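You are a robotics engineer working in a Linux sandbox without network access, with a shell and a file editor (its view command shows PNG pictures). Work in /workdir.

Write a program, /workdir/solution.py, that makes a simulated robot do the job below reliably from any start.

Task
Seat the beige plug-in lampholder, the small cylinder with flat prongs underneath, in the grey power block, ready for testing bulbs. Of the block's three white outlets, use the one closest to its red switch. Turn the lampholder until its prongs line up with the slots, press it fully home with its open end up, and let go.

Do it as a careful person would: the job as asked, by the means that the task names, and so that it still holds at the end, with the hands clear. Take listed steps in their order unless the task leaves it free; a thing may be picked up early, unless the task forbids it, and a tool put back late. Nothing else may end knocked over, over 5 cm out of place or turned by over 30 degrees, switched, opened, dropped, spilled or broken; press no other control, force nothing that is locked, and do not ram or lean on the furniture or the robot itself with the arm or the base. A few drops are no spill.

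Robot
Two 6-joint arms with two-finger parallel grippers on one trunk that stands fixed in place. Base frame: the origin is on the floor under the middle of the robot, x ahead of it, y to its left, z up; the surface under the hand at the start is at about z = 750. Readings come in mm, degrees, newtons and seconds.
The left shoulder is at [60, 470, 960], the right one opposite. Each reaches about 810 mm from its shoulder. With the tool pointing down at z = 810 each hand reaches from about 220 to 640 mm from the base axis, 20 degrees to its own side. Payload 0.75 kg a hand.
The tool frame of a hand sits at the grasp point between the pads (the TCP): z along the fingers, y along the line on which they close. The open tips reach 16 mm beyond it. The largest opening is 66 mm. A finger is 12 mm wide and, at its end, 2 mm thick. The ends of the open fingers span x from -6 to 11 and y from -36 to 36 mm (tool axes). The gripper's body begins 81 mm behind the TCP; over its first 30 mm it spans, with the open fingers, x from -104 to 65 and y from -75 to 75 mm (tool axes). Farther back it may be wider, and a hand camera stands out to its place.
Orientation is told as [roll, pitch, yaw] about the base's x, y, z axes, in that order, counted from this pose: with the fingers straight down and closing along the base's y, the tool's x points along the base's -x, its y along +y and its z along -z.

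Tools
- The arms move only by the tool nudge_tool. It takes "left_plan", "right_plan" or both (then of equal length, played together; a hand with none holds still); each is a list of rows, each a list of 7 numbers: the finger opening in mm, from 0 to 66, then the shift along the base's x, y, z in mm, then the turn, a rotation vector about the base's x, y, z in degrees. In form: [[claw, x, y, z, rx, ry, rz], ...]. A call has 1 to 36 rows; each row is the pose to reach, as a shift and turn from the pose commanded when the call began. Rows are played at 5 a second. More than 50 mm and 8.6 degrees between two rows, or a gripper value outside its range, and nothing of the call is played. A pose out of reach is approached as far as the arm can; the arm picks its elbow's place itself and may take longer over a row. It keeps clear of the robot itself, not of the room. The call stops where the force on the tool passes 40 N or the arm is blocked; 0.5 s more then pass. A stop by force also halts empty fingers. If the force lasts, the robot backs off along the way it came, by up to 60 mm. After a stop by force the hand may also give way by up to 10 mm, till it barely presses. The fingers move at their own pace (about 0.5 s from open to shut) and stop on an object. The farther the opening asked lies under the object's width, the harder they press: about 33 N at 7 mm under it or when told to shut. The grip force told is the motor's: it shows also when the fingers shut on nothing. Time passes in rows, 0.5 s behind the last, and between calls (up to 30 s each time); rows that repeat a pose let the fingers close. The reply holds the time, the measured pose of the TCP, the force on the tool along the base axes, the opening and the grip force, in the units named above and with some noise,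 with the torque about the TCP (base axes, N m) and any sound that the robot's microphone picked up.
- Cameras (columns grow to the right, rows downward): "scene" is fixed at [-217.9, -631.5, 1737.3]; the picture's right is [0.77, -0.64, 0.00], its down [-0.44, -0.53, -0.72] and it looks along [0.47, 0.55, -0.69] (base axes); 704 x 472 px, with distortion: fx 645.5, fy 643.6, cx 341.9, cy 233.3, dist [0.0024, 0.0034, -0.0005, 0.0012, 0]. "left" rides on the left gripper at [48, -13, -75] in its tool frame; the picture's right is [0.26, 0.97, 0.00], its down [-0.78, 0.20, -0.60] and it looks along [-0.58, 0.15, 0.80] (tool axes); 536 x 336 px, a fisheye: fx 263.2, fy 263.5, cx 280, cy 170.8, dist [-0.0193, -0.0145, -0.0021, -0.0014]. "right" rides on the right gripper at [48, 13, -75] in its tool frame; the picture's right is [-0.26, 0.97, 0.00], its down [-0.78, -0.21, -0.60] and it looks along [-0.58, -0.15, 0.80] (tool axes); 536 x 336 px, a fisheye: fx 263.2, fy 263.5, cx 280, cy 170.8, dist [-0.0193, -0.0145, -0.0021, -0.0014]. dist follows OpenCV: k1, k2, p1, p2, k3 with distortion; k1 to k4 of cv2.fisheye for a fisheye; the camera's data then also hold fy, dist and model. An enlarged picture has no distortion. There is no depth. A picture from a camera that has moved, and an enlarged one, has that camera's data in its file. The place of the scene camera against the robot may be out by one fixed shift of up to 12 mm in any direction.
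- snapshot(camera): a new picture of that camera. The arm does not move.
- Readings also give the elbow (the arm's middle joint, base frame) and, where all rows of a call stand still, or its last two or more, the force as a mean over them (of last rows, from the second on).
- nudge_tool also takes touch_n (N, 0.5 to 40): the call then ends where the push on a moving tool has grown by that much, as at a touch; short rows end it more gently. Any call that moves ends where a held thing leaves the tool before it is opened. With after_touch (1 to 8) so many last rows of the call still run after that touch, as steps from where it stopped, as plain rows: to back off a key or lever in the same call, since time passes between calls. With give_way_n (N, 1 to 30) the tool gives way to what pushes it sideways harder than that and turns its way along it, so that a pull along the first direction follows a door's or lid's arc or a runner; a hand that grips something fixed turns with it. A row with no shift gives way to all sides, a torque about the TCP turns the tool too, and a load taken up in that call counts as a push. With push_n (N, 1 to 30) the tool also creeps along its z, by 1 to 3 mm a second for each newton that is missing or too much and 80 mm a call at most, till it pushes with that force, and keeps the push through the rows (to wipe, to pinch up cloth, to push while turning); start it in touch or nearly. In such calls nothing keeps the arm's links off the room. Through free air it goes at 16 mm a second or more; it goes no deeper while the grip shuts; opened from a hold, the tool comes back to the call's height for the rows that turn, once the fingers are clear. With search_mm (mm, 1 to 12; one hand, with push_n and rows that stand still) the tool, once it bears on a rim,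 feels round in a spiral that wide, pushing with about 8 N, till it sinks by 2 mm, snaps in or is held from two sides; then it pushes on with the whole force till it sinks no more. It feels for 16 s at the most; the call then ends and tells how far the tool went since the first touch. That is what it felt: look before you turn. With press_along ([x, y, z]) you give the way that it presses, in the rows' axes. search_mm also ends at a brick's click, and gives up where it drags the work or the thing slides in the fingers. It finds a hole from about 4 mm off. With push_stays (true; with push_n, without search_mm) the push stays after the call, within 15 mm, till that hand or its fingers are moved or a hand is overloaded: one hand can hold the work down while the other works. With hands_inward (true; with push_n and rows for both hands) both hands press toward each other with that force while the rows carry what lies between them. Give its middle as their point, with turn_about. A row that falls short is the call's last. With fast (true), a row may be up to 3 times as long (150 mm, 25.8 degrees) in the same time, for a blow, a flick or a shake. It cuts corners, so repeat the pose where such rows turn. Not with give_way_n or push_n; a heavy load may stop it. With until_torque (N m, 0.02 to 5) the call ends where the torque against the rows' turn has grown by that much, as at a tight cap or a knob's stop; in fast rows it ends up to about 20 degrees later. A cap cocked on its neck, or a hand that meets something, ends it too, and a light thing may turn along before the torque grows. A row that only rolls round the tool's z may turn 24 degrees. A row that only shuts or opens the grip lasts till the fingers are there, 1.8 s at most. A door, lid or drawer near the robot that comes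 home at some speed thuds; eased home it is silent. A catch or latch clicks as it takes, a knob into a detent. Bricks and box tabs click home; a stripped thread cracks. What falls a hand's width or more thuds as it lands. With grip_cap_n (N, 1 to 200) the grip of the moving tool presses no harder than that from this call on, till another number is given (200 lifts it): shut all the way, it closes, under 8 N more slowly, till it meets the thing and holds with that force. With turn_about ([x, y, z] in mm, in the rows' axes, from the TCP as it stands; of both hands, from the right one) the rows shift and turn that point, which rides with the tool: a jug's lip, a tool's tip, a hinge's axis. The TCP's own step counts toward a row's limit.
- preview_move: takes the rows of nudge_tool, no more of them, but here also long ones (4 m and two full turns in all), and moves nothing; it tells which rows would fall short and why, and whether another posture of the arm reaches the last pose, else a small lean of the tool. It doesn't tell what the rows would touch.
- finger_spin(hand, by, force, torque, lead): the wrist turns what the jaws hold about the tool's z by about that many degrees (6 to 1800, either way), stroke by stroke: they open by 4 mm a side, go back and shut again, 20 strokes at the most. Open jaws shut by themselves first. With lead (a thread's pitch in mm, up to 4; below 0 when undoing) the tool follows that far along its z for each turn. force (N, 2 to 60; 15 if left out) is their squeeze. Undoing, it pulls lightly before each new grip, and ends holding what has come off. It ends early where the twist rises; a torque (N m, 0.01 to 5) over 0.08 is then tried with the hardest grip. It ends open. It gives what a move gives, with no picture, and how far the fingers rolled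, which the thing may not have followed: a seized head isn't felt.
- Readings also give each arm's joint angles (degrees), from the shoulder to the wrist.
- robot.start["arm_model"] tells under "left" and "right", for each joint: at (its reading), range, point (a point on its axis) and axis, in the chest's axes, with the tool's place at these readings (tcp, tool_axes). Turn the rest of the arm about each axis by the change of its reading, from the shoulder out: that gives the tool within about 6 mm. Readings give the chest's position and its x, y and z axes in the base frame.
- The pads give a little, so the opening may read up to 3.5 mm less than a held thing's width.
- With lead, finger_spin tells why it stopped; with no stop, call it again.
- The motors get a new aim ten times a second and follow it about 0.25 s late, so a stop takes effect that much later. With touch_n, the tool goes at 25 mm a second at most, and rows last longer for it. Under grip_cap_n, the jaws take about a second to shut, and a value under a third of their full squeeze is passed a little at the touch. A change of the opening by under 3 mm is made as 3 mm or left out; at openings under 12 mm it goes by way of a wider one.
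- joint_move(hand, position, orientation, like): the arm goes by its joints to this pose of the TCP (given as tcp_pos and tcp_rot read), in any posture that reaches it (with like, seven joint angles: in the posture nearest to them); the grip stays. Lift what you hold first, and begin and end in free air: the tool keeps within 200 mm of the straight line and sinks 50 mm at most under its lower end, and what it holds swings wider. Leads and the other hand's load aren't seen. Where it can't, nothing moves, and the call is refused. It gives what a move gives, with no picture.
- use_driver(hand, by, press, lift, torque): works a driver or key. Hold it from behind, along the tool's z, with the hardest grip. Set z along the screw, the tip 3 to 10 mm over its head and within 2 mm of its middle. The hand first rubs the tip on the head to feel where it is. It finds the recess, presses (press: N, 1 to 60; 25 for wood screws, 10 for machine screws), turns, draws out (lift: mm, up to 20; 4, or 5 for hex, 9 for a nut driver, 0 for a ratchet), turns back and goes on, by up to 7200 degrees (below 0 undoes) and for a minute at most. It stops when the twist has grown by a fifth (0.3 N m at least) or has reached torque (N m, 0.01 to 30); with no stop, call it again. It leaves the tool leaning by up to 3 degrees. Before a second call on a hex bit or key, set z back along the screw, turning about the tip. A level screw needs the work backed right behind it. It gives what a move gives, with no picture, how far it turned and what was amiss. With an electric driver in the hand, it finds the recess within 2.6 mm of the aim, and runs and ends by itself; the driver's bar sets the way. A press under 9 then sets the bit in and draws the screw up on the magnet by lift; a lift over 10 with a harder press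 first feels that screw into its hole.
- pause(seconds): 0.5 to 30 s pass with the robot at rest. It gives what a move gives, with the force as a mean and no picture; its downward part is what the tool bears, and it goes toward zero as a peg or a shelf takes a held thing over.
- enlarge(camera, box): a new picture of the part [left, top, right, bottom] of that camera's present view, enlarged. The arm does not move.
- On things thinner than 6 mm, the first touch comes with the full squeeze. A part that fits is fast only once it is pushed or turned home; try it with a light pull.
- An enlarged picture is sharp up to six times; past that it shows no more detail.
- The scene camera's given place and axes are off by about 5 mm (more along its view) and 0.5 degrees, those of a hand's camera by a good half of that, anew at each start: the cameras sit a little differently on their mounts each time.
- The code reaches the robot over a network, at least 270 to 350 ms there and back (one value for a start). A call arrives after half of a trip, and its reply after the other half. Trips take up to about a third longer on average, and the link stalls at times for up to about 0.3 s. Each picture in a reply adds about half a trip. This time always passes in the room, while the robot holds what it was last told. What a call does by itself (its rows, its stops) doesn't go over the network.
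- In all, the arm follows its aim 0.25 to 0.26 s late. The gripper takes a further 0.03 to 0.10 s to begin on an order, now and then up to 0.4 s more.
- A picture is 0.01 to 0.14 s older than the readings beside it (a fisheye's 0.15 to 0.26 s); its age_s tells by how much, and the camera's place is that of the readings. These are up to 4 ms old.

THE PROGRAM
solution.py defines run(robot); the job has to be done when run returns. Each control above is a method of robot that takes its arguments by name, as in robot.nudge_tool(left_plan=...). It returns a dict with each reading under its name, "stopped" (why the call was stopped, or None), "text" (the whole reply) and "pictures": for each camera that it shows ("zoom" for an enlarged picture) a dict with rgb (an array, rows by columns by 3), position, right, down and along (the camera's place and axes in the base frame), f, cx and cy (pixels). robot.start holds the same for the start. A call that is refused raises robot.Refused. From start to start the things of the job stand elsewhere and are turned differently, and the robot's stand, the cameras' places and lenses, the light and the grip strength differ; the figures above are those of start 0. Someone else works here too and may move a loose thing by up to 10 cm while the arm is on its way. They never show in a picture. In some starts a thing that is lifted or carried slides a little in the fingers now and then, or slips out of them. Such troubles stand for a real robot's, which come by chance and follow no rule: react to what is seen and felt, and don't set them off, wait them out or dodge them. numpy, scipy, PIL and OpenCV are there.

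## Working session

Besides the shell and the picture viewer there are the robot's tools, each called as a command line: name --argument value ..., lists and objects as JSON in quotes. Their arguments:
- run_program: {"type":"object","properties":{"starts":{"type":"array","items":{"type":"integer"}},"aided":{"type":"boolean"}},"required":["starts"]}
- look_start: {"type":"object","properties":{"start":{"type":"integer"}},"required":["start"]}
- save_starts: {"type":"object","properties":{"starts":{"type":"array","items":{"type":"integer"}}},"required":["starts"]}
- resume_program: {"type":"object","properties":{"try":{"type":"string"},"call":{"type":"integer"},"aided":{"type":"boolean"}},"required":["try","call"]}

Start 0 reads:
time: 0.0
left_tcp_pos: [350.2, 51.4, 1025.6]
left_tcp_rot: [0.7, 0.5, -0.1]
left_contact_force: [-0.3, -0.5, -0.6]
left_moment: [-0.02, -0.03, 0.01]
left_width: 66.0
left_grip_force: 0.0
left_joint angles: [55.3, 33.9, 0.0, 46.7, 0.0, 100.4, 55.1]
left_elbow: [183.0, 291.9, 1176.0]
right_tcp_pos: [403.5, -305.5, 1024.9]
right_tcp_rot: [-0.3, 0.5, 0.1]
right_contact_force: [-1.1, 0.0, 0.7]
right_moment: [0.01, -0.01, 0.02]
right_width: 66.0
right_grip_force: 0.1
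right_joint angles: [25.6, 4.8, 0.0, 90.8, 0.0, 85.0, 25.4]
right_elbow: [136.1, -433.9, 1254.1]
chest position: [-0.0, 0.1, 960.0]
chest axes: [[1.0, -0.0002, 0.0], [0.0002, 1.0, 0.0], [0.0, 0.0, 1.0]]
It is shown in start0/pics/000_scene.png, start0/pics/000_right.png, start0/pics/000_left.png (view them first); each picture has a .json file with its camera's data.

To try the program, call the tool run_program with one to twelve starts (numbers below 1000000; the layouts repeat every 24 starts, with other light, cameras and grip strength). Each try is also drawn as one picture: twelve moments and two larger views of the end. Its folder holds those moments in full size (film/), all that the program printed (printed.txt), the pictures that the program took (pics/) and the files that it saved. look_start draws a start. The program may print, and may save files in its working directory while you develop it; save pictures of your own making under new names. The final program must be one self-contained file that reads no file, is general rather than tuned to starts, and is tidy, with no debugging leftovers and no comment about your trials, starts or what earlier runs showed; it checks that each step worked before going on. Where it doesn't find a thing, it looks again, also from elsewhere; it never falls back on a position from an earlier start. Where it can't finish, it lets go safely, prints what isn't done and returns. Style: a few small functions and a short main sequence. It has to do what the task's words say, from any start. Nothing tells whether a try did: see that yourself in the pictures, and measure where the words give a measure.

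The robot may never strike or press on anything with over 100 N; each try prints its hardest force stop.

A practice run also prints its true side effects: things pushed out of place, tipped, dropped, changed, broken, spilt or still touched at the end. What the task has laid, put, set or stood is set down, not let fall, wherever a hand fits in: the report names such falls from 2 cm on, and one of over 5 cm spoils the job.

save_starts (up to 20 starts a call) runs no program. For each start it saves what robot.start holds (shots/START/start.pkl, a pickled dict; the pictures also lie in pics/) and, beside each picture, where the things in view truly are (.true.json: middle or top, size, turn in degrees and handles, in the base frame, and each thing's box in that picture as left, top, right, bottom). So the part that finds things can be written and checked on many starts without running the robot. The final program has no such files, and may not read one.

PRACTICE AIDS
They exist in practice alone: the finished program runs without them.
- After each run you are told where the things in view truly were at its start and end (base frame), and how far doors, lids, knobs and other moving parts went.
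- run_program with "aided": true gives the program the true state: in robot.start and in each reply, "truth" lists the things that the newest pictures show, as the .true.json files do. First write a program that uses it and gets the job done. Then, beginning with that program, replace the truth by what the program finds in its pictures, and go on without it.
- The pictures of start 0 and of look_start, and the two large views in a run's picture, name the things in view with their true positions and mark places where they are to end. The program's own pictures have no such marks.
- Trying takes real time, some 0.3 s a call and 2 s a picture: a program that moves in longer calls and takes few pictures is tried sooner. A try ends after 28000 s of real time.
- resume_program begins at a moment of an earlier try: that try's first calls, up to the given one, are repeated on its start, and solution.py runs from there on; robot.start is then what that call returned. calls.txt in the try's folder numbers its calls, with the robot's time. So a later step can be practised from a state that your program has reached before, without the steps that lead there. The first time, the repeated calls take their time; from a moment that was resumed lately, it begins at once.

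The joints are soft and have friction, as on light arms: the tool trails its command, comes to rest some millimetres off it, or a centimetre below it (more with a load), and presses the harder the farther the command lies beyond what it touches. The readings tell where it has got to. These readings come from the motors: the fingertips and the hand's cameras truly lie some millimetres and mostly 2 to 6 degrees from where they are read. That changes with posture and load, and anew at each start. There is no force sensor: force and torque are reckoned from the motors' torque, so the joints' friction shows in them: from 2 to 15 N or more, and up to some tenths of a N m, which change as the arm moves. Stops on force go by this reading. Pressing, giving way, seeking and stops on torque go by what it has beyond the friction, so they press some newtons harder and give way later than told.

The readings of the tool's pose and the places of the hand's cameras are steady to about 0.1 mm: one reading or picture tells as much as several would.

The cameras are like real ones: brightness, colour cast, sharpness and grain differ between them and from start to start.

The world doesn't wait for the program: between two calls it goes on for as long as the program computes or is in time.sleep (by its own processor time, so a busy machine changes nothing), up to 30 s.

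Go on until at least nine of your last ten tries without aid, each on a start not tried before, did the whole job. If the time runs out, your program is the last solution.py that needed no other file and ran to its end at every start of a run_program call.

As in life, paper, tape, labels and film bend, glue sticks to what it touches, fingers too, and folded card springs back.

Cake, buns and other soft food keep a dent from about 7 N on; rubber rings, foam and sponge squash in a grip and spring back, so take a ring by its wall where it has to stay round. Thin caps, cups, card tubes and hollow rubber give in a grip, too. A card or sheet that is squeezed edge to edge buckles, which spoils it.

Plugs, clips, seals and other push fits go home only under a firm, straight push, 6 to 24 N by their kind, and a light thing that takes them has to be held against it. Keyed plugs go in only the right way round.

```bash
cd /workdir; ls -laR . | head -50; cat start0/pics/*.json; nproc; free -g; python3 -c "import cv2, scipy, numpy; print(cv2.__version__, scipy.__version__, numpy.__version__)"
```

```text
.:
total 16
drwxr-xr-x  4 agent agent 4096 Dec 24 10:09 .
drwxr-xr-x 22 root  root  4096 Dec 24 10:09 ..
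drwxr-xr-x  2 agent agent 4096 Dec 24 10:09 pics
drwxr-xr-x  3 agent agent 4096 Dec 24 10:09 start0

./pics:
total 8
drwxr-xr-x 2 agent agent 4096 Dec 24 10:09 .
drwxr-xr-x 4 agent agent 4096 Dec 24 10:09 ..

./start0:
total 12
drwxr-xr-x 3 agent agent 4096 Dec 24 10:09 .
drwxr-xr-x 4 agent agent 4096 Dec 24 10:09 ..
drwxr-xr-x 2 agent agent 4096 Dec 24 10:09 pics

./start0/pics:
total 1060
drwxr-xr-x 2 agent agent   4096 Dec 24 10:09 .
drwxr-xr-x 3 agent agent   4096 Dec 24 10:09 ..
-rw-r--r-- 1 agent agent    273 Jan  1  1970 000_left.json
-rw-r--r-- 1 agent agent 294113 Jan  1  1970 000_left.png
-rw-r--r-- 1 agent agent    277 Jan  1  1970 000_right.json
-rw-r--r-- 1 agent agent 275521 Jan  1  1970 000_right.png
-rw-r--r-- 1 agent agent    273 Jan  1  1970 000_scene.json
-rw-r--r-- 1 agent agent 490017 Jan  1  1970 000_scene.png
{"position": [303.3, 37.6, 1100.9], "right": [-0.2538, 0.9671, 0.0157], "down": [0.7819, 0.1956, 0.592], "along": [0.5694, 0.1625, -0.8058], "f": 263.2, "cx": 280.0, "cy": 170.8, "fy": 263.5, "dist": [-0.0193, -0.0145, -0.0021, -0.0014], "model": "fisheye", "age_s": 0.193}{"position": [356.2, -294.1, 1099.4], "right": [0.2543, 0.9671, -0.0063], "down": [0.7817, -0.2017, 0.5902], "along": [0.5695, -0.155, -0.8073], "f": 263.2, "cx": 280.0, "cy": 170.8, "fy": 263.5, "dist": [-0.0193, -0.0145, -0.0021, -0.0014], "model": "fisheye", "age_s": 0.175}{"position": [-217.9, -631.5, 1737.3], "right": [0.7651, -0.644, 0.0], "down": [-0.4443, -0.5279, -0.7238], "along": [0.4661, 0.5537, -0.69], "f": 645.5, "cx": 341.9, "cy": 233.3, "fy": 643.6, "dist": [0.0024, 0.0034, -0.0005, 0.0012, 0], "model": "radial", "age_s": 0.055}2
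               total        used        free      shared  buff/cache   available
Mem:               3           0           3           0           0           3
Swap:              0           0           0
4.12.0 1.16.1 2.3.5
```

View /workdir/start0/pics/000_scene.png

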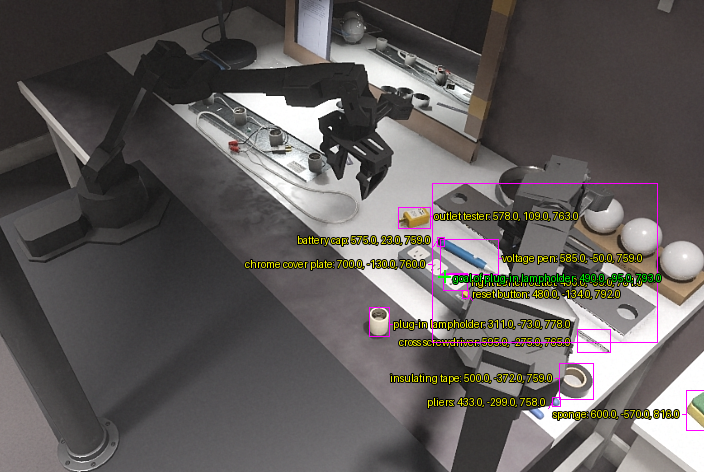

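View /workdir/start0/pics/000_right.png

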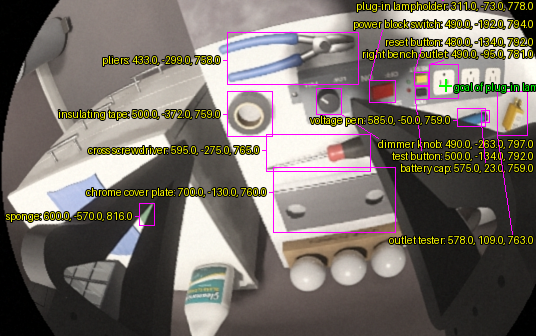

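View /workdir/start0/pics/000_left.png

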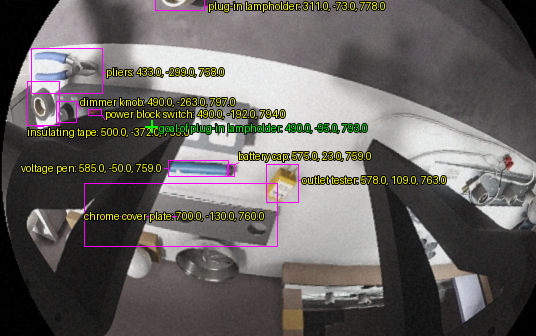

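save_starts --starts '[0,1,2,3,4,5,6,7,8,9,10,11,12,13,14,15,16,17,18,19]'

```text
shots/0: start.pkl, pics/000_scene.true.json, pics/000_right.true.json, pics/000_left.true.json
shots/1: start.pkl, pics/000_scene.true.json, pics/000_right.true.json, pics/000_left.true.json
shots/2: start.pkl, pics/000_scene.true.json, pics/000_right.true.json, pics/000_left.true.json
shots/3: start.pkl, pics/000_scene.true.json, pics/000_right.true.json, pics/000_left.true.json
shots/4: start.pkl, pics/000_scene.true.json, pics/000_right.true.json, pics/000_left.true.json
shots/5: start.pkl, pics/000_scene.true.json, pics/000_right.true.json, pics/000_left.true.json
shots/6: start.pkl, pics/000_scene.true.json, pics/000_right.true.json, pics/000_left.true.json
shots/7: start.pkl, pics/000_scene.true.json, pics/000_right.true.json, pics/000_left.true.json
shots/8: start.pkl, pics/000_scene.true.json, pics/000_right.true.json, pics/000_left.true.json
shots/9: start.pkl, pics/000_scene.true.json, pics/000_right.true.json, pics/000_left.true.json
shots/10: start.pkl, pics/000_scene.true.json, pics/000_right.true.json, pics/000_left.true.json
shots/11: start.pkl, pics/000_scene.true.json, pics/000_right.true.json, pics/000_left.true.json
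shots/12: start.pkl, pics/000_scene.true.json, pics/000_right.true.json, pics/000_left.true.json
shots/13: start.pkl, pics/000_scene.true.json, pics/000_right.true.json, pics/000_left.true.json
shots/14: start.pkl, pics/000_scene.true.json, pics/000_right.true.json, pics/000_left.true.json
shots/15: start.pkl, pics/000_scene.true.json, pics/000_right.true.json, pics/000_left.true.json
shots/16: start.pkl, pics/000_scene.true.json, pics/000_right.true.json, pics/000_left.true.json
shots/17: start.pkl, pics/000_scene.true.json, pics/000_right.true.json, pics/000_left.true.json
shots/18: start.pkl, pics/000_scene.true.json, pics/000_right.true.json, pics/000_left.true.json
shots/19: start.pkl, pics/000_scene.true.json, pics/000_right.true.json, pics/000_left.true.json
```

```bash
cd /workdir; cat shots/0/pics/000_scene.true.json; echo; cat shots/0/pics/000_right.true.json; echo; python3 -c "
import pickle
s=pickle.load(open('shots/0/start.pkl','rb'))
for k,v in s.items():
    if k=='pictures':
        for c,p in v.items(): print(c,{a:(b if a!='rgb' else b.shape) for a,b in p.items()})
    else: print(k,v)
"; ls shots/0/pics
```

```text
{"time_s": 0.0, "things": [{"name": "plug-in lampholder", "centre": [311.0, -73.0, 778.0], "size": [35.0, 35.0, 57.0], "yaw": 176.0, "tilt": 0, "foot_top_z": [750.0, 807.0], "box": [369, 307, 389, 336]}, {"name": "right bench outlet", "centre": [490.0, -95.0, 781.0], "size": [36.0, 36.0, 18.0], "yaw": -90.0, "tilt": 0, "foot_top_z": [772.0, 790.0], "box": [443, 273, 467, 290]}, {"name": "dimmer knob", "centre": [490.0, -263.0, 797.0], "handles": [[490.0, -263.0, 798.0]], "moves": "turns", "axis": [0.0, 0.0, -1.0], "pivot": [490.0, -263.0, 790.0], "now": 135.0, "shut_open": [-135.0, 135.0]}, {"name": "pliers", "centre": [433.0, -299.0, 758.0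], "size": [173.0, 40.0, 16.0], "yaw": 88.0, "tilt": 1, "foot_top_z": [748.0, 767.0], "handles": [[424.0, -340.0, 757.0]], "box": [552, 397, 560, 406]}, {"name": "power block switch", "centre": [490.0, -192.0, 794.0], "handles": [[490.0, -202.0, 800.0], [490.0, -180.0, 796.0]], "moves": "turns", "axis": [1.0, 0.0, 0.0], "pivot": [490.0, -192.0, 792.0], "now": -12.0, "shut_open": [-12.0, 12.0]}, {"name": "insulating tape", "centre": [500.0, -372.0, 759.0], "size": [62.0, 62.0, 19.0], "yaw": -90.0, "tilt": 0, "foot_top_z": [750.0, 769.0], "box": [559, 363, 593, 399]}, {"name": "reset button", "centre": [480.0, -134.0, 792.0], "handles": [[480.0, -134.0, 795.0]], "moves": "slides", "axis": [0.0, 0.0, -1.0], "now": -0.0, "shut_open": [0.0, 3.0], "box": [462, 290, 468, 298]}, {"name": "test button", "centre": [500.0, -134.0, 792.0], "handles": [[500.0, -134.0, 795.0]], "moves": "slides", "axis": [0.0, 0.0, -1.0], "now": -0.0, "shut_open": [0.0, 3.0]}, {"name": "cross screwdriver", "centre": [595.0, -275.0, 765.0], "size": [204.0, 34.0, 31.0], "yaw": -84.0, "tilt": 0, "foot_top_z": [750.0, 781.0], "handles": [[589.0, -219.0, 765.0]], "box": [577, 329, 610, 352]}, {"name": "battery cap", "centre": [575.0, 23.0, 759.0], "size": [18.0, 18.0, 6.0], "yaw": 99.0, "tilt": 90, "foot_top_z": [750.0, 769.0], "box": [437, 237, 444, 246]}, {"name": "outlet tester", "centre": [578.0, 109.0, 763.0], "size": [32.0, 27.0, 72.0], "yaw": -107.0, "tilt": 90, "foot_top_z": [750.0, 777.0], "box": [398, 207, 430, 228]}, {"name": "voltage pen", "centre": [585.0, -50.0, 759.0], "size": [19.0, 18.0, 141.0], "yaw": 99.0, "tilt": 90, "foot_top_z": [750.0, 769.0], "box": [440, 239, 498, 274]}, {"name": "sponge", "centre": [600.0, -570.0, 816.0], "corners": [[649.0, -548.0, 803.0], [561.0, -533.0, 803.0],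 [551.0, -592.0, 817.0], [639.0, -607.0, 829.0]], "top_z": 832.0, "box": [686, 390, 706, 430]}, {"name": "chrome cover plate", "centre": [700.0, -130.0, 760.0], "size": [492.0, 111.0, 21.0], "yaw": -90.0, "tilt": 0, "foot_top_z": [750.0, 770.0], "box": [432, 183, 657, 342]}]}
{"time_s": 0.0, "things": [{"name": "plug-in lampholder", "centre": [311.0, -73.0, 778.0], "size": [35.0, 35.0, 57.0], "yaw": 176.0, "tilt": 0, "foot_top_z": [750.0, 807.0], "box": [410, -70, 476, -13]}, {"name": "right bench outlet", "centre": [490.0, -95.0, 781.0], "size": [36.0, 36.0, 18.0], "yaw": -90.0, "tilt": 0, "foot_top_z": [772.0, 790.0], "box": [429, 64, 458, 98]}, {"name": "dimmer knob", "centre": [490.0, -263.0, 797.0], "handles": [[490.0, -263.0, 798.0]], "moves": "turns", "axis": [0.0, 0.0, -1.0], "pivot": [490.0, -263.0, 790.0], "now": 135.0, "shut_open": [-135.0, 135.0], "box": [316, 88, 341, 114]}, {"name": "pliers", "centre": [433.0, -299.0, 758.0], "size": [173.0, 40.0, 16.0], "yaw": 88.0, "tilt": 1, "foot_top_z": [748.0, 767.0], "handles": [[424.0, -340.0, 757.0]], "box": [227, 32, 358, 84]}, {"name": "power block switch", "centre": [490.0, -192.0, 794.0], "handles": [[490.0, -202.0, 800.0], [490.0, -180.0, 796.0]], "moves": "turns", "axis": [1.0, 0.0, 0.0], "pivot": [490.0, -192.0, 792.0], "now": -12.0, "shut_open": [-12.0, 12.0], "box": [369, 80, 395, 102]}, {"name": "insulating tape", "centre": [500.0, -372.0, 759.0], "size": [62.0, 62.0, 19.0], "yaw": -90.0, "tilt": 0, "foot_top_z": [750.0, 769.0], "box": [227, 91, 272, 136]}, {"name": "reset button", "centre": [480.0, -134.0, 792.0], "handles": [[480.0, -134.0, 795.0]], "moves": "slides", "axis": [0.0, 0.0, -1.0], "now": -0.0, "shut_open": [0.0, 3.0], "box": [414, 72, 428, 85]}, {"name": "test button", "centre": [500.0, -134.0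, 792.0], "handles": [[500.0, -134.0, 795.0]], "moves": "slides", "axis": [0.0, 0.0, -1.0], "now": -0.0, "shut_open": [0.0, 3.0], "box": [415, 86, 428, 99]}, {"name": "cross screwdriver", "centre": [595.0, -275.0, 765.0], "size": [204.0, 34.0, 31.0], "yaw": -84.0, "tilt": 0, "foot_top_z": [750.0, 781.0], "handles": [[589.0, -219.0, 765.0]], "box": [266, 134, 370, 171]}, {"name": "battery cap", "centre": [575.0, 23.0, 759.0], "size": [18.0, 18.0, 6.0], "yaw": 99.0, "tilt": 90, "foot_top_z": [750.0, 769.0], "box": [481, 110, 489, 122]}, {"name": "outlet tester", "centre": [578.0, 109.0, 763.0], "size": [32.0, 27.0, 72.0], "yaw": -107.0, "tilt": 90, "foot_top_z": [750.0, 777.0], "box": [497, 91, 527, 135]}, {"name": "voltage pen", "centre": [585.0, -50.0, 759.0], "size": [19.0, 18.0, 141.0], "yaw": 99.0, "tilt": 90, "foot_top_z": [750.0, 769.0], "box": [457, 108, 485, 126]}, {"name": "sponge", "centre": [600.0, -570.0, 816.0], "corners": [[649.0, -548.0, 803.0], [561.0, -533.0, 803.0], [551.0, -592.0, 817.0], [639.0, -607.0, 829.0]], "top_z": 832.0, "box": [139, 203, 154, 225]}, {"name": "chrome cover plate", "centre": [700.0, -130.0, 760.0], "size": [492.0, 111.0, 21.0], "yaw": -90.0, "tilt": 0, "foot_top_z": [750.0, 770.0], "box": [273, 167, 395, 232]}]}
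stopped None
text time: 0.0
left_tcp_pos: [350.2, 51.4, 1025.6]
left_tcp_rot: [0.7, 0.5, -0.1]
left_contact_force: [-0.3, -0.5, -0.6]
left_moment: [-0.02, -0.03, 0.01]
left_width: 66.0
left_grip_force: 0.0
left_joint angles: [55.3, 33.9, 0.0, 46.7, 0.0, 100.4, 55.1]
left_elbow: [183.0, 291.9, 1176.0]
right_tcp_pos: [403.5, -305.5, 1024.9]
right_tcp_rot: [-0.3, 0.5, 0.1]
right_contact_force: [-1.1, 0.0, 0.7]
right_moment: [0.01, -0.01, 0.02]
right_width: 66.0
right_grip_force: 0.1
right_joint angles: [25.6, 4.8, 0.0, 90.8, 0.0, 85.0, 25.4]
right_elbow: [136.1, -433.9, 1254.1]
chest position: [-0.0, 0.1, 960.0]
chest axes: [[1.0, -0.0002, 0.0], [0.0002, 1.0, 0.0], [0.0, 0.0, 1.0]]
time 0.0
left_tcp_pos [350.2, 51.4, 1025.6]
left_tcp_rot [0.7, 0.5, -0.1]
left_contact_force [-0.3, -0.5, -0.6]
left_moment [-0.02, -0.03, 0.01]
left_width 66.0
left_grip_force 0.0
left_joint angles [55.3, 33.9, 0.0, 46.7, 0.0, 100.4, 55.1]
left_elbow [183.0, 291.9, 1176.0]
right_tcp_pos [403.5, -305.5, 1024.9]
right_tcp_rot [-0.3, 0.5, 0.1]
right_contact_force [-1.1, 0.0, 0.7]
right_moment [0.01, -0.01, 0.02]
right_width 66.0
right_grip_force 0.1
right_joint angles [25.6, 4.8, 0.0, 90.8, 0.0, 85.0, 25.4]
right_elbow [136.1, -433.9, 1254.1]
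chest position [-0.0, 0.1, 960.0]
chest axes [[1.0, -0.0002, 0.0], [0.0002, 1.0, 0.0], [0.0, 0.0, 1.0]]
scene {'position': array([-217.9, -631.5, 1737.3]), 'right': array([ 0.7651, -0.644 ,  0.    ]), 'down': array([-0.4443, -0.5279, -0.7238]), 'along': array([ 0.4661,  0.5537, -0.69  ]), 'f': 645.5, 'cx': 341.9, 'cy': 233.3, 'fy': 643.6, 'dist': array([ 0.0024,  0.0034, -0.0005,  0.0012,  0.    ]), 'model': 'radial', 'age_s': 0.055, 'rgb': (472, 704, 3)}
right {'position': array([ 356.2, -294.1, 1099.4]), 'right': array([ 0.2543,  0.9671, -0.0063]), 'down': array([ 0.7817, -0.2017,  0.5902]), 'along': array([ 0.5695, -0.155 , -0.8073]), 'f': 263.2, 'cx': 280.0, 'cy': 170.8, 'fy': 263.5, 'dist': array([-0.0193, -0.0145, -0.0021, -0.0014]), 'model': 'fisheye', 'age_s': 0.175, 'rgb': (336, 536, 3)}
left {'position': array([ 303.3,   37.6, 1100.9]), 'right': array([-0.2538,  0.9671,  0.0157]), 'down': array([0.7819, 0.1956, 0.592 ]), 'along': array([ 0.5694,  0.1625, -0.8058]), 'f': 263.2, 'cx': 280.0, 'cy': 170.8, 'fy': 263.5, 'dist': array([-0.0193, -0.0145, -0.0021, -0.0014]), 'model': 'fisheye', 'age_s': 0.193, 'rgb': (336, 536, 3)}
arm_model {'left': {'at': [55.26, 33.86, 0.0, 46.67, 0.04, 100.39, 55.11], 'range': [[-175.0, 175.0], [-104.0, 70.0], [0.0, 0.0], [2.0, 178.0], [-175.0, 175.0], [-105.0, 126.0], [-175.0, 175.0]], 'point': [[60.0, 470.0, -48.0], [60.0, 470.0, 0.0], [60.0, 470.0, 0.0], [183.4, 292.0, 215.9], [295.8, 129.9, 248.8], [352.1, 48.8, 265.3], [351.0, 50.2, 160.5]], 'axis': [[0.0, 0.0, -1.0], [0.8217, 0.5698, 0.0], [0.0, 0.0, 0.0], [0.8217, 0.5698, 0.0], [-0.5621, 0.8106, -0.1645], [0.8218, 0.5698, -0.0006], [0.0097, -0.0129, 0.9999]], 'slides': [False, False, False, False, False, False, False], 'tcp': [350.2, 51.4, 65.6], 'tool_axes': [[-1.0, 0.0019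, 0.0089], [0.0021, 0.9999, 0.0129], [-0.0089, 0.0129, -0.9999]]}, 'right': {'at': [25.57, 4.81, 0.0, 90.8, 0.0, 85.02, 25.44], 'range': [[-175.0, 175.0], [-104.0, 70.0], [0.0, 0.0], [2.0, 178.0], [-175.0, 175.0], [-105.0, 126.0], [-175.0, 175.0]], 'point': [[60.0, -470.0, -48.1], [60.0, -470.0, 0.0], [60.0, -470.0, 0.0], [136.2, -433.5, 293.9], [315.8, -347.6, 274.4], [405.5, -304.7, 264.6], [404.5, -305.2, 159.9]], 'axis': [[0.0, 0.0, 1.0], [-0.4316, 0.902, 0.0], [0.0, 0.0, 0.0], [-0.4316, 0.902, 0.0], [0.8977, 0.4296, -0.0978], [-0.4316, 0.902, 0.0], [-0.0099, -0.0048, -0.9999]], 'slides': [False, False, False, False, False, False, False], 'tcp': [403.6, -305.6, 64.9], 'tool_axes': [[-1.0, -0.0015, 0.0091], [-0.0015, 1.0, -0.0048], [-0.0091, -0.0048, -0.9999]]}}
000_left.json
000_left.png
000_left.true.json
000_right.json
000_right.png
000_right.true.json
000_scene.json
000_scene.png
000_scene.true.json
```

save_starts --starts '[20,21,22,23,24,25,26,27,28,29,30,31,32,33,34,35,36,37,38,39]'

```text
shots/20: start.pkl, pics/000_scene.true.json, pics/000_right.true.json, pics/000_left.true.json
shots/21: start.pkl, pics/000_scene.true.json, pics/000_right.true.json, pics/000_left.true.json
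shots/22: start.pkl, pics/000_scene.true.json, pics/000_right.true.json, pics/000_left.true.json
shots/23: start.pkl, pics/000_scene.true.json, pics/000_right.true.json, pics/000_left.true.json
shots/24: start.pkl, pics/000_scene.true.json, pics/000_right.true.json, pics/000_left.true.json
shots/25: start.pkl, pics/000_scene.true.json, pics/000_right.true.json, pics/000_left.true.json
shots/26: start.pkl, pics/000_scene.true.json, pics/000_right.true.json, pics/000_left.true.json
shots/27: start.pkl, pics/000_scene.true.json, pics/000_right.true.json, pics/000_left.true.json
shots/28: start.pkl, pics/000_scene.true.json, pics/000_right.true.json, pics/000_left.true.json
shots/29: start.pkl, pics/000_scene.true.json, pics/000_right.true.json, pics/000_left.true.json
shots/30: start.pkl, pics/000_scene.true.json, pics/000_right.true.json, pics/000_left.true.json
shots/31: start.pkl, pics/000_scene.true.json, pics/000_right.true.json, pics/000_left.true.json
shots/32: start.pkl, pics/000_scene.true.json, pics/000_right.true.json, pics/000_left.true.json
shots/33: start.pkl, pics/000_scene.true.json, pics/000_right.true.json, pics/000_left.true.json
shots/34: start.pkl, pics/000_scene.true.json, pics/000_right.true.json, pics/000_left.true.json
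shots/35: start.pkl, pics/000_scene.true.json, pics/000_right.true.json, pics/000_left.true.json
shots/36: start.pkl, pics/000_scene.true.json, pics/000_right.true.json, pics/000_left.true.json
shots/37: start.pkl, pics/000_scene.true.json, pics/000_right.true.json, pics/000_left.true.json
shots/38: start.pkl, pics/000_scene.true.json, pics/000_right.true.json, pics/000_left.true.json
shots/39: start.pkl, pics/000_scene.true.json, pics/000_right.true.json, pics/000_left.true.json
```

```bash
cd /workdir; cat > tl.py <<'E'
import json,pickle,glob
for i in range(40):
    th={}
    for c in ['scene','right','left']:
        for t in json.load(open(f'shots/{i}/pics/000_{c}.true.json'))['things']:
            th.setdefault(t['name'],t)
    s=pickle.load(open(f'shots/{i}/start.pkl','rb'))
    l=th.get('plug-in lampholder',{})
    o=[(k,v['centre'],v.get('yaw')) for k,v in th.items() if 'bench outlet' in k]
    print(i,l.get('centre'),l.get('yaw'),l.get('tilt'),l.get('size'),o,th.get('power block switch',{}).get('centre'),s['left_tcp_pos'],s['right_tcp_pos'],s['chest position'])
E
python3 tl.py
python3 -c "
from PIL import Image
for k in range(2):
  W=Image.new('RGB',(704*3,472*4))
  for i in range(12):
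    W.paste(Image.open(f'shots/{i+12*k}/pics/000_scene.png'),(704*(i%3),472*(i//3)))
  W.save(f'm{k}.png')
"
```

```text
0 [311.0, -73.0, 778.0] 176.0 0 [35.0, 35.0, 57.0] [('right bench outlet', [490.0, -95.0, 781.0], -90.0)] [490.0, -192.0, 794.0] [350.2, 51.4, 1025.6] [403.5, -305.5, 1024.9] [-0.0, 0.1, 960.0]
1 [225.0, -52.0, 778.0] 27.0 0 [35.0, 35.0, 57.0] [('right bench outlet', [490.0, -45.0, 781.0], -90.0)] [490.0, -142.0, 794.0] [346.6, 74.5, 1032.4] [370.2, -194.6, 1014.1] [-0.1, 0.1, 960.2]
2 [229.0, 37.0, 778.0] 173.0 0 [35.0, 35.0, 57.0] [('right bench outlet', [540.0, -95.0, 781.0], -90.0)] [540.0, -192.0, 794.0] [343.2, 87.1, 974.2] [300.5, -188.0, 1084.0] [-0.1, -0.0, 960.2]
3 [241.0, 167.0, 778.0] -149.0 0 [35.0, 35.0, 57.0] [('right bench outlet', [490.0, 5.0, 781.0], -90.0)] [490.0, -92.0, 794.0] [297.1, 193.3, 1091.9] [343.8, -82.0, 973.7] [0.1, -0.1, 959.9]
4 [348.0, 67.0, 778.0] 150.0 0 [35.0, 35.0, 57.0] [('right bench outlet', [490.0, -45.0, 781.0], -90.0)] [490.0, -142.0, 794.0] [328.1, 132.4, 1005.2] [337.1, -107.0, 1044.5] [-0.0, -0.0, 959.9]
5 [308.0, 123.0, 778.0] 27.0 0 [35.0, 35.0, 57.0] [('right bench outlet', [490.0, -45.0, 781.0], -90.0)] [490.0, -142.0, 794.0] [316.1, 160.4, 1064.9] [337.2, -106.9, 998.0] [0.1, -0.1, 960.0]
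6 [273.0, -58.0, 778.0] 160.0 0 [35.0, 35.0, 57.0] [('right bench outlet', [490.0, 5.0, 781.0], -90.0)] [490.0, -92.0, 794.0] [336.4, 110.7, 1019.7] [386.4, -159.5, 974.7] [0.0, 0.0, 959.9]
7 [335.0, -16.0, 778.0] 94.0 0 [35.0, 35.0, 57.0] [('right bench outlet', [540.0, -45.0, 781.0], -90.0)] [540.0, -142.0, 794.0] [325.4, 139.7, 1021.6] [326.4, -137.4, 1001.6] [-0.2, 0.1, 959.9]
8 [367.0, 94.0, 778.0] -129.0 0 [35.0, 35.0, 57.0] [('right bench outlet', [490.0, -45.0, 781.0], -90.0)] [490.0, -142.0, 794.0] [363.3, 206.9, 1028.8] [342.7, -87.5, 973.7] [0.0, -0.1, 960.1]
9 [332.0, 71.0, 778.0] -57.0 0 [35.0, 35.0, 57.0] [('right bench outlet', [490.0, 5.0, 781.0], -90.0)] [490.0, -92.0, 794.0] [326.5, 136.8, 1057.1] [391.1, -147.2, 974.1] [-0.0, 0.1, 960.0]
10 [385.0, 167.0, 778.0] -40.0 0 [35.0, 35.0, 57.0] [('right bench outlet', [490.0, 5.0, 781.0], -90.0)] [490.0, -92.0, 794.0] [439.0, 318.1, 1013.3] [345.8, -75.4, 974.1] [0.2, -0.0, 960.0]
11 [416.0, 81.0, 778.0] -33.0 0 [35.0, 35.0, 57.0] [('right bench outlet', [540.0, 5.0, 781.0], -90.0)] [540.0, -92.0, 794.0] [359.2, 215.5, 1061.5] [326.9, -137.1, 1035.0] [0.1, 0.0, 959.9]
12 [452.0, 8.0, 778.0] 111.0 0 [35.0, 35.0, 57.0] [('right bench outlet', [540.0, 5.0, 781.0], -90.0)] [540.0, -92.0, 794.0] [269.2, 108.4, 1066.5] [335.4, -112.4, 1006.5] [0.1, -0.0, 960.1]
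13 [419.0, -23.0, 778.0] 28.0 0 [35.0, 35.0, 57.0] [('right bench outlet', [490.0, -95.0, 781.0], -90.0)] [490.0, -192.0, 794.0] [348.0, 67.1, 1002.0] [293.1, -198.7, 1100.0] [-0.1, 0.1, 959.9]
14 [232.0, 33.0, 778.0] 32.0 0 [35.0, 35.0, 57.0] [('right bench outlet', [490.0, -95.0, 781.0], -90.0)] [490.0, -192.0, 794.0] [341.6, 93.4, 1013.1] [370.1, -195.5, 1032.1] [0.0, 0.1, 960.0]
15 [375.0, -35.0, 778.0] -112.0 0 [35.0, 35.0, 57.0] [('right bench outlet', [490.0, 5.0, 781.0], -90.0)] [490.0, -92.0, 794.0] [323.9, 143.6, 1017.3] [410.1, -191.2, 974.2] [0.0, -0.1, 960.0]
16 [461.0, -76.0, 778.0] 161.0 0 [35.0, 35.0, 57.0] [('right bench outlet', [540.0, -45.0, 781.0], -90.0)] [540.0, -142.0, 794.0] [346.3, 72.7, 973.4] [377.9, -178.7, 1002.3] [0.1, -0.1, 960.0]
17 [339.0, 120.0, 778.0] 164.0 0 [35.0, 35.0, 57.0] [('right bench outlet', [490.0, -45.0, 781.0], -90.0)] [490.0, -142.0, 794.0] [326.0, 138.6, 1031.1] [338.1, -104.3, 974.8] [0.2, 0.0, 960.0]
18 [237.0, -83.0, 778.0] 4.0 0 [35.0, 35.0, 57.0] [('right bench outlet', [490.0, -95.0, 781.0], -90.0)] [490.0, -192.0, 794.0] [352.7, 27.1, 973.0] [334.5, -250.7, 1063.4] [-0.2, 0.1, 960.1]
19 [375.0, 40.0, 778.0] 106.0 0 [35.0, 35.0, 57.0] [('right bench outlet', [490.0, -95.0, 781.0], -90.0)] [490.0, -192.0, 794.0] [331.0, 126.3, 1004.4] [305.9, -178.7, 1080.2] [0.1, 0.0, 960.0]
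20 [385.0, -8.0, 778.0] -60.0 0 [35.0, 35.0, 57.0] [('right bench outlet', [540.0, 5.0, 781.0], -90.0)] [540.0, -92.0, 794.0] [336.9, 108.2, 1005.7] [317.0, -158.7, 1094.0] [0.2, -0.1, 960.1]
21 [344.0, -108.0, 778.0] -119.0 0 [35.0, 35.0, 57.0] [('right bench outlet', [540.0, -45.0, 781.0], -90.0)] [540.0, -142.0, 794.0] [348.3, 65.1, 1031.8] [433.8, -299.7, 1010.9] [-0.0, -0.1, 959.9]
22 [316.0, 99.0, 778.0] 11.0 0 [35.0, 35.0, 57.0] [('right bench outlet', [490.0, -45.0, 781.0], -90.0)] [490.0, -142.0, 794.0] [326.3, 137.8, 1049.0] [334.1, -117.4, 1035.8] [-0.1, 0.1, 960.0]
23 [228.0, -120.0, 778.0] -96.0 0 [35.0, 35.0, 57.0] [('right bench outlet', [490.0, -95.0, 781.0], -90.0)] [490.0, -192.0, 794.0] [349.3, 55.5, 1005.4] [381.2, -262.1, 1034.9] [-0.1, -0.1, 959.9]
24 [311.0, -73.0, 778.0] 176.0 0 [35.0, 35.0, 57.0] [('right bench outlet', [490.0, -95.0, 781.0], -90.0)] [490.0, -192.0, 794.0] [340.7, 94.8, 974.0] [354.0, -222.9, 1003.2] [-0.1, 0.1, 959.8]
25 [225.0, -52.0, 778.0] 27.0 0 [35.0, 35.0, 57.0] [('right bench outlet', [490.0, -45.0, 781.0], -90.0)] [490.0, -142.0, 794.0] [340.8, 97.3, 1006.6] [318.6, -155.3, 1064.1] [-0.0, 0.1, 960.0]
26 [229.0, 37.0, 778.0] 173.0 0 [35.0, 35.0, 57.0] [('right bench outlet', [540.0, -95.0, 781.0], -90.0)] [540.0, -192.0, 794.0] [338.2, 106.4, 1043.9] [387.1, -158.3, 974.0] [-0.0, 0.0, 959.9]
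27 [241.0, 167.0, 778.0] -149.0 0 [35.0, 35.0, 57.0] [('right bench outlet', [490.0, 5.0, 781.0], -90.0)] [490.0, -92.0, 794.0] [420.4, 296.2, 1007.2] [344.2, -80.9, 973.3] [0.0, 0.1, 960.0]
28 [348.0, 67.0, 778.0] 150.0 0 [35.0, 35.0, 57.0] [('right bench outlet', [490.0, -45.0, 781.0], -90.0)] [490.0, -142.0, 794.0] [265.6, 116.4, 1077.5] [336.2, -108.1, 1029.3] [-0.0, 0.1, 959.9]
29 [308.0, 123.0, 778.0] 27.0 0 [35.0, 35.0, 57.0] [('right bench outlet', [490.0, -45.0, 781.0], -90.0)] [490.0, -142.0, 794.0] [294.1, 197.9, 1104.1] [273.0, -98.2, 1082.1] [0.1, 0.1, 960.1]
30 [273.0, -58.0, 778.0] 160.0 0 [35.0, 35.0, 57.0] [('right bench outlet', [490.0, 5.0, 781.0], -90.0)] [490.0, -92.0, 794.0] [321.3, 149.4, 1022.8] [356.8, -218.4, 1056.0] [-0.1, -0.1, 959.9]
31 [335.0, -16.0, 778.0] 94.0 0 [35.0, 35.0, 57.0] [('right bench outlet', [540.0, -45.0, 781.0], -90.0)] [540.0, -142.0, 794.0] [338.4, 104.9, 1027.5] [406.0, -238.8, 1002.9] [-0.1, -0.2, 959.9]
32 [367.0, 94.0, 778.0] -130.0 0 [35.0, 35.0, 57.0] [('right bench outlet', [490.0, -45.0, 781.0], -90.0)] [490.0, -142.0, 794.0] [375.3, 184.9, 1006.9] [383.6, -166.3, 975.0] [-0.0, -0.0, 959.9]
33 [332.0, 71.0, 778.0] -57.0 0 [35.0, 35.0, 57.0] [('right bench outlet', [490.0, 5.0, 781.0], -90.0)] [490.0, -92.0, 794.0] [369.7, 195.8, 1020.9] [266.3, -115.1, 1079.8] [-0.1, 0.0, 960.1]
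34 [385.0, 167.0, 778.0] -40.0 0 [35.0, 35.0, 57.0] [('right bench outlet', [490.0, 5.0, 781.0], -90.0)] [490.0, -92.0, 794.0] [453.6, 351.1, 1021.2] [346.7, -72.6, 1017.9] [0.0, -0.1, 960.1]
35 [416.0, 81.0, 778.0] -33.0 0 [35.0, 35.0, 57.0] [('right bench outlet', [540.0, 5.0, 781.0], -90.0)] [540.0, -92.0, 794.0] [366.6, 201.8, 1015.1] [345.1, -78.5, 974.7] [-0.0, -0.0, 959.9]
36 [452.0, 8.0, 778.0] 111.0 0 [35.0, 35.0, 57.0] [('right bench outlet', [540.0, 5.0, 781.0], -90.0)] [540.0, -92.0, 794.0] [394.7, 137.7, 973.9] [336.8, -106.5, 975.1] [0.1, 0.0, 960.1]
37 [419.0, -23.0, 778.0] 28.0 0 [35.0, 35.0, 57.0] [('right bench outlet', [490.0, -95.0, 781.0], -90.0)] [490.0, -192.0, 794.0] [348.8, 62.4, 973.7] [314.5, -163.2, 1082.9] [0.0, 0.1, 959.9]
38 [232.0, 33.0, 778.0] 32.0 0 [35.0, 35.0, 57.0] [('right bench outlet', [490.0, -95.0, 781.0], -90.0)] [490.0, -192.0, 794.0] [338.9, 102.4, 1007.4] [325.0, -141.0, 1056.0] [-0.0, 0.1, 959.9]
39 [375.0, -35.0, 778.0] -112.0 0 [35.0, 35.0, 57.0] [('right bench outlet', [490.0, 5.0, 781.0], -90.0)] [490.0, -92.0, 794.0] [337.6, 106.4, 974.3] [369.0, -197.5, 1035.3] [-0.0, -0.1, 960.1]
```

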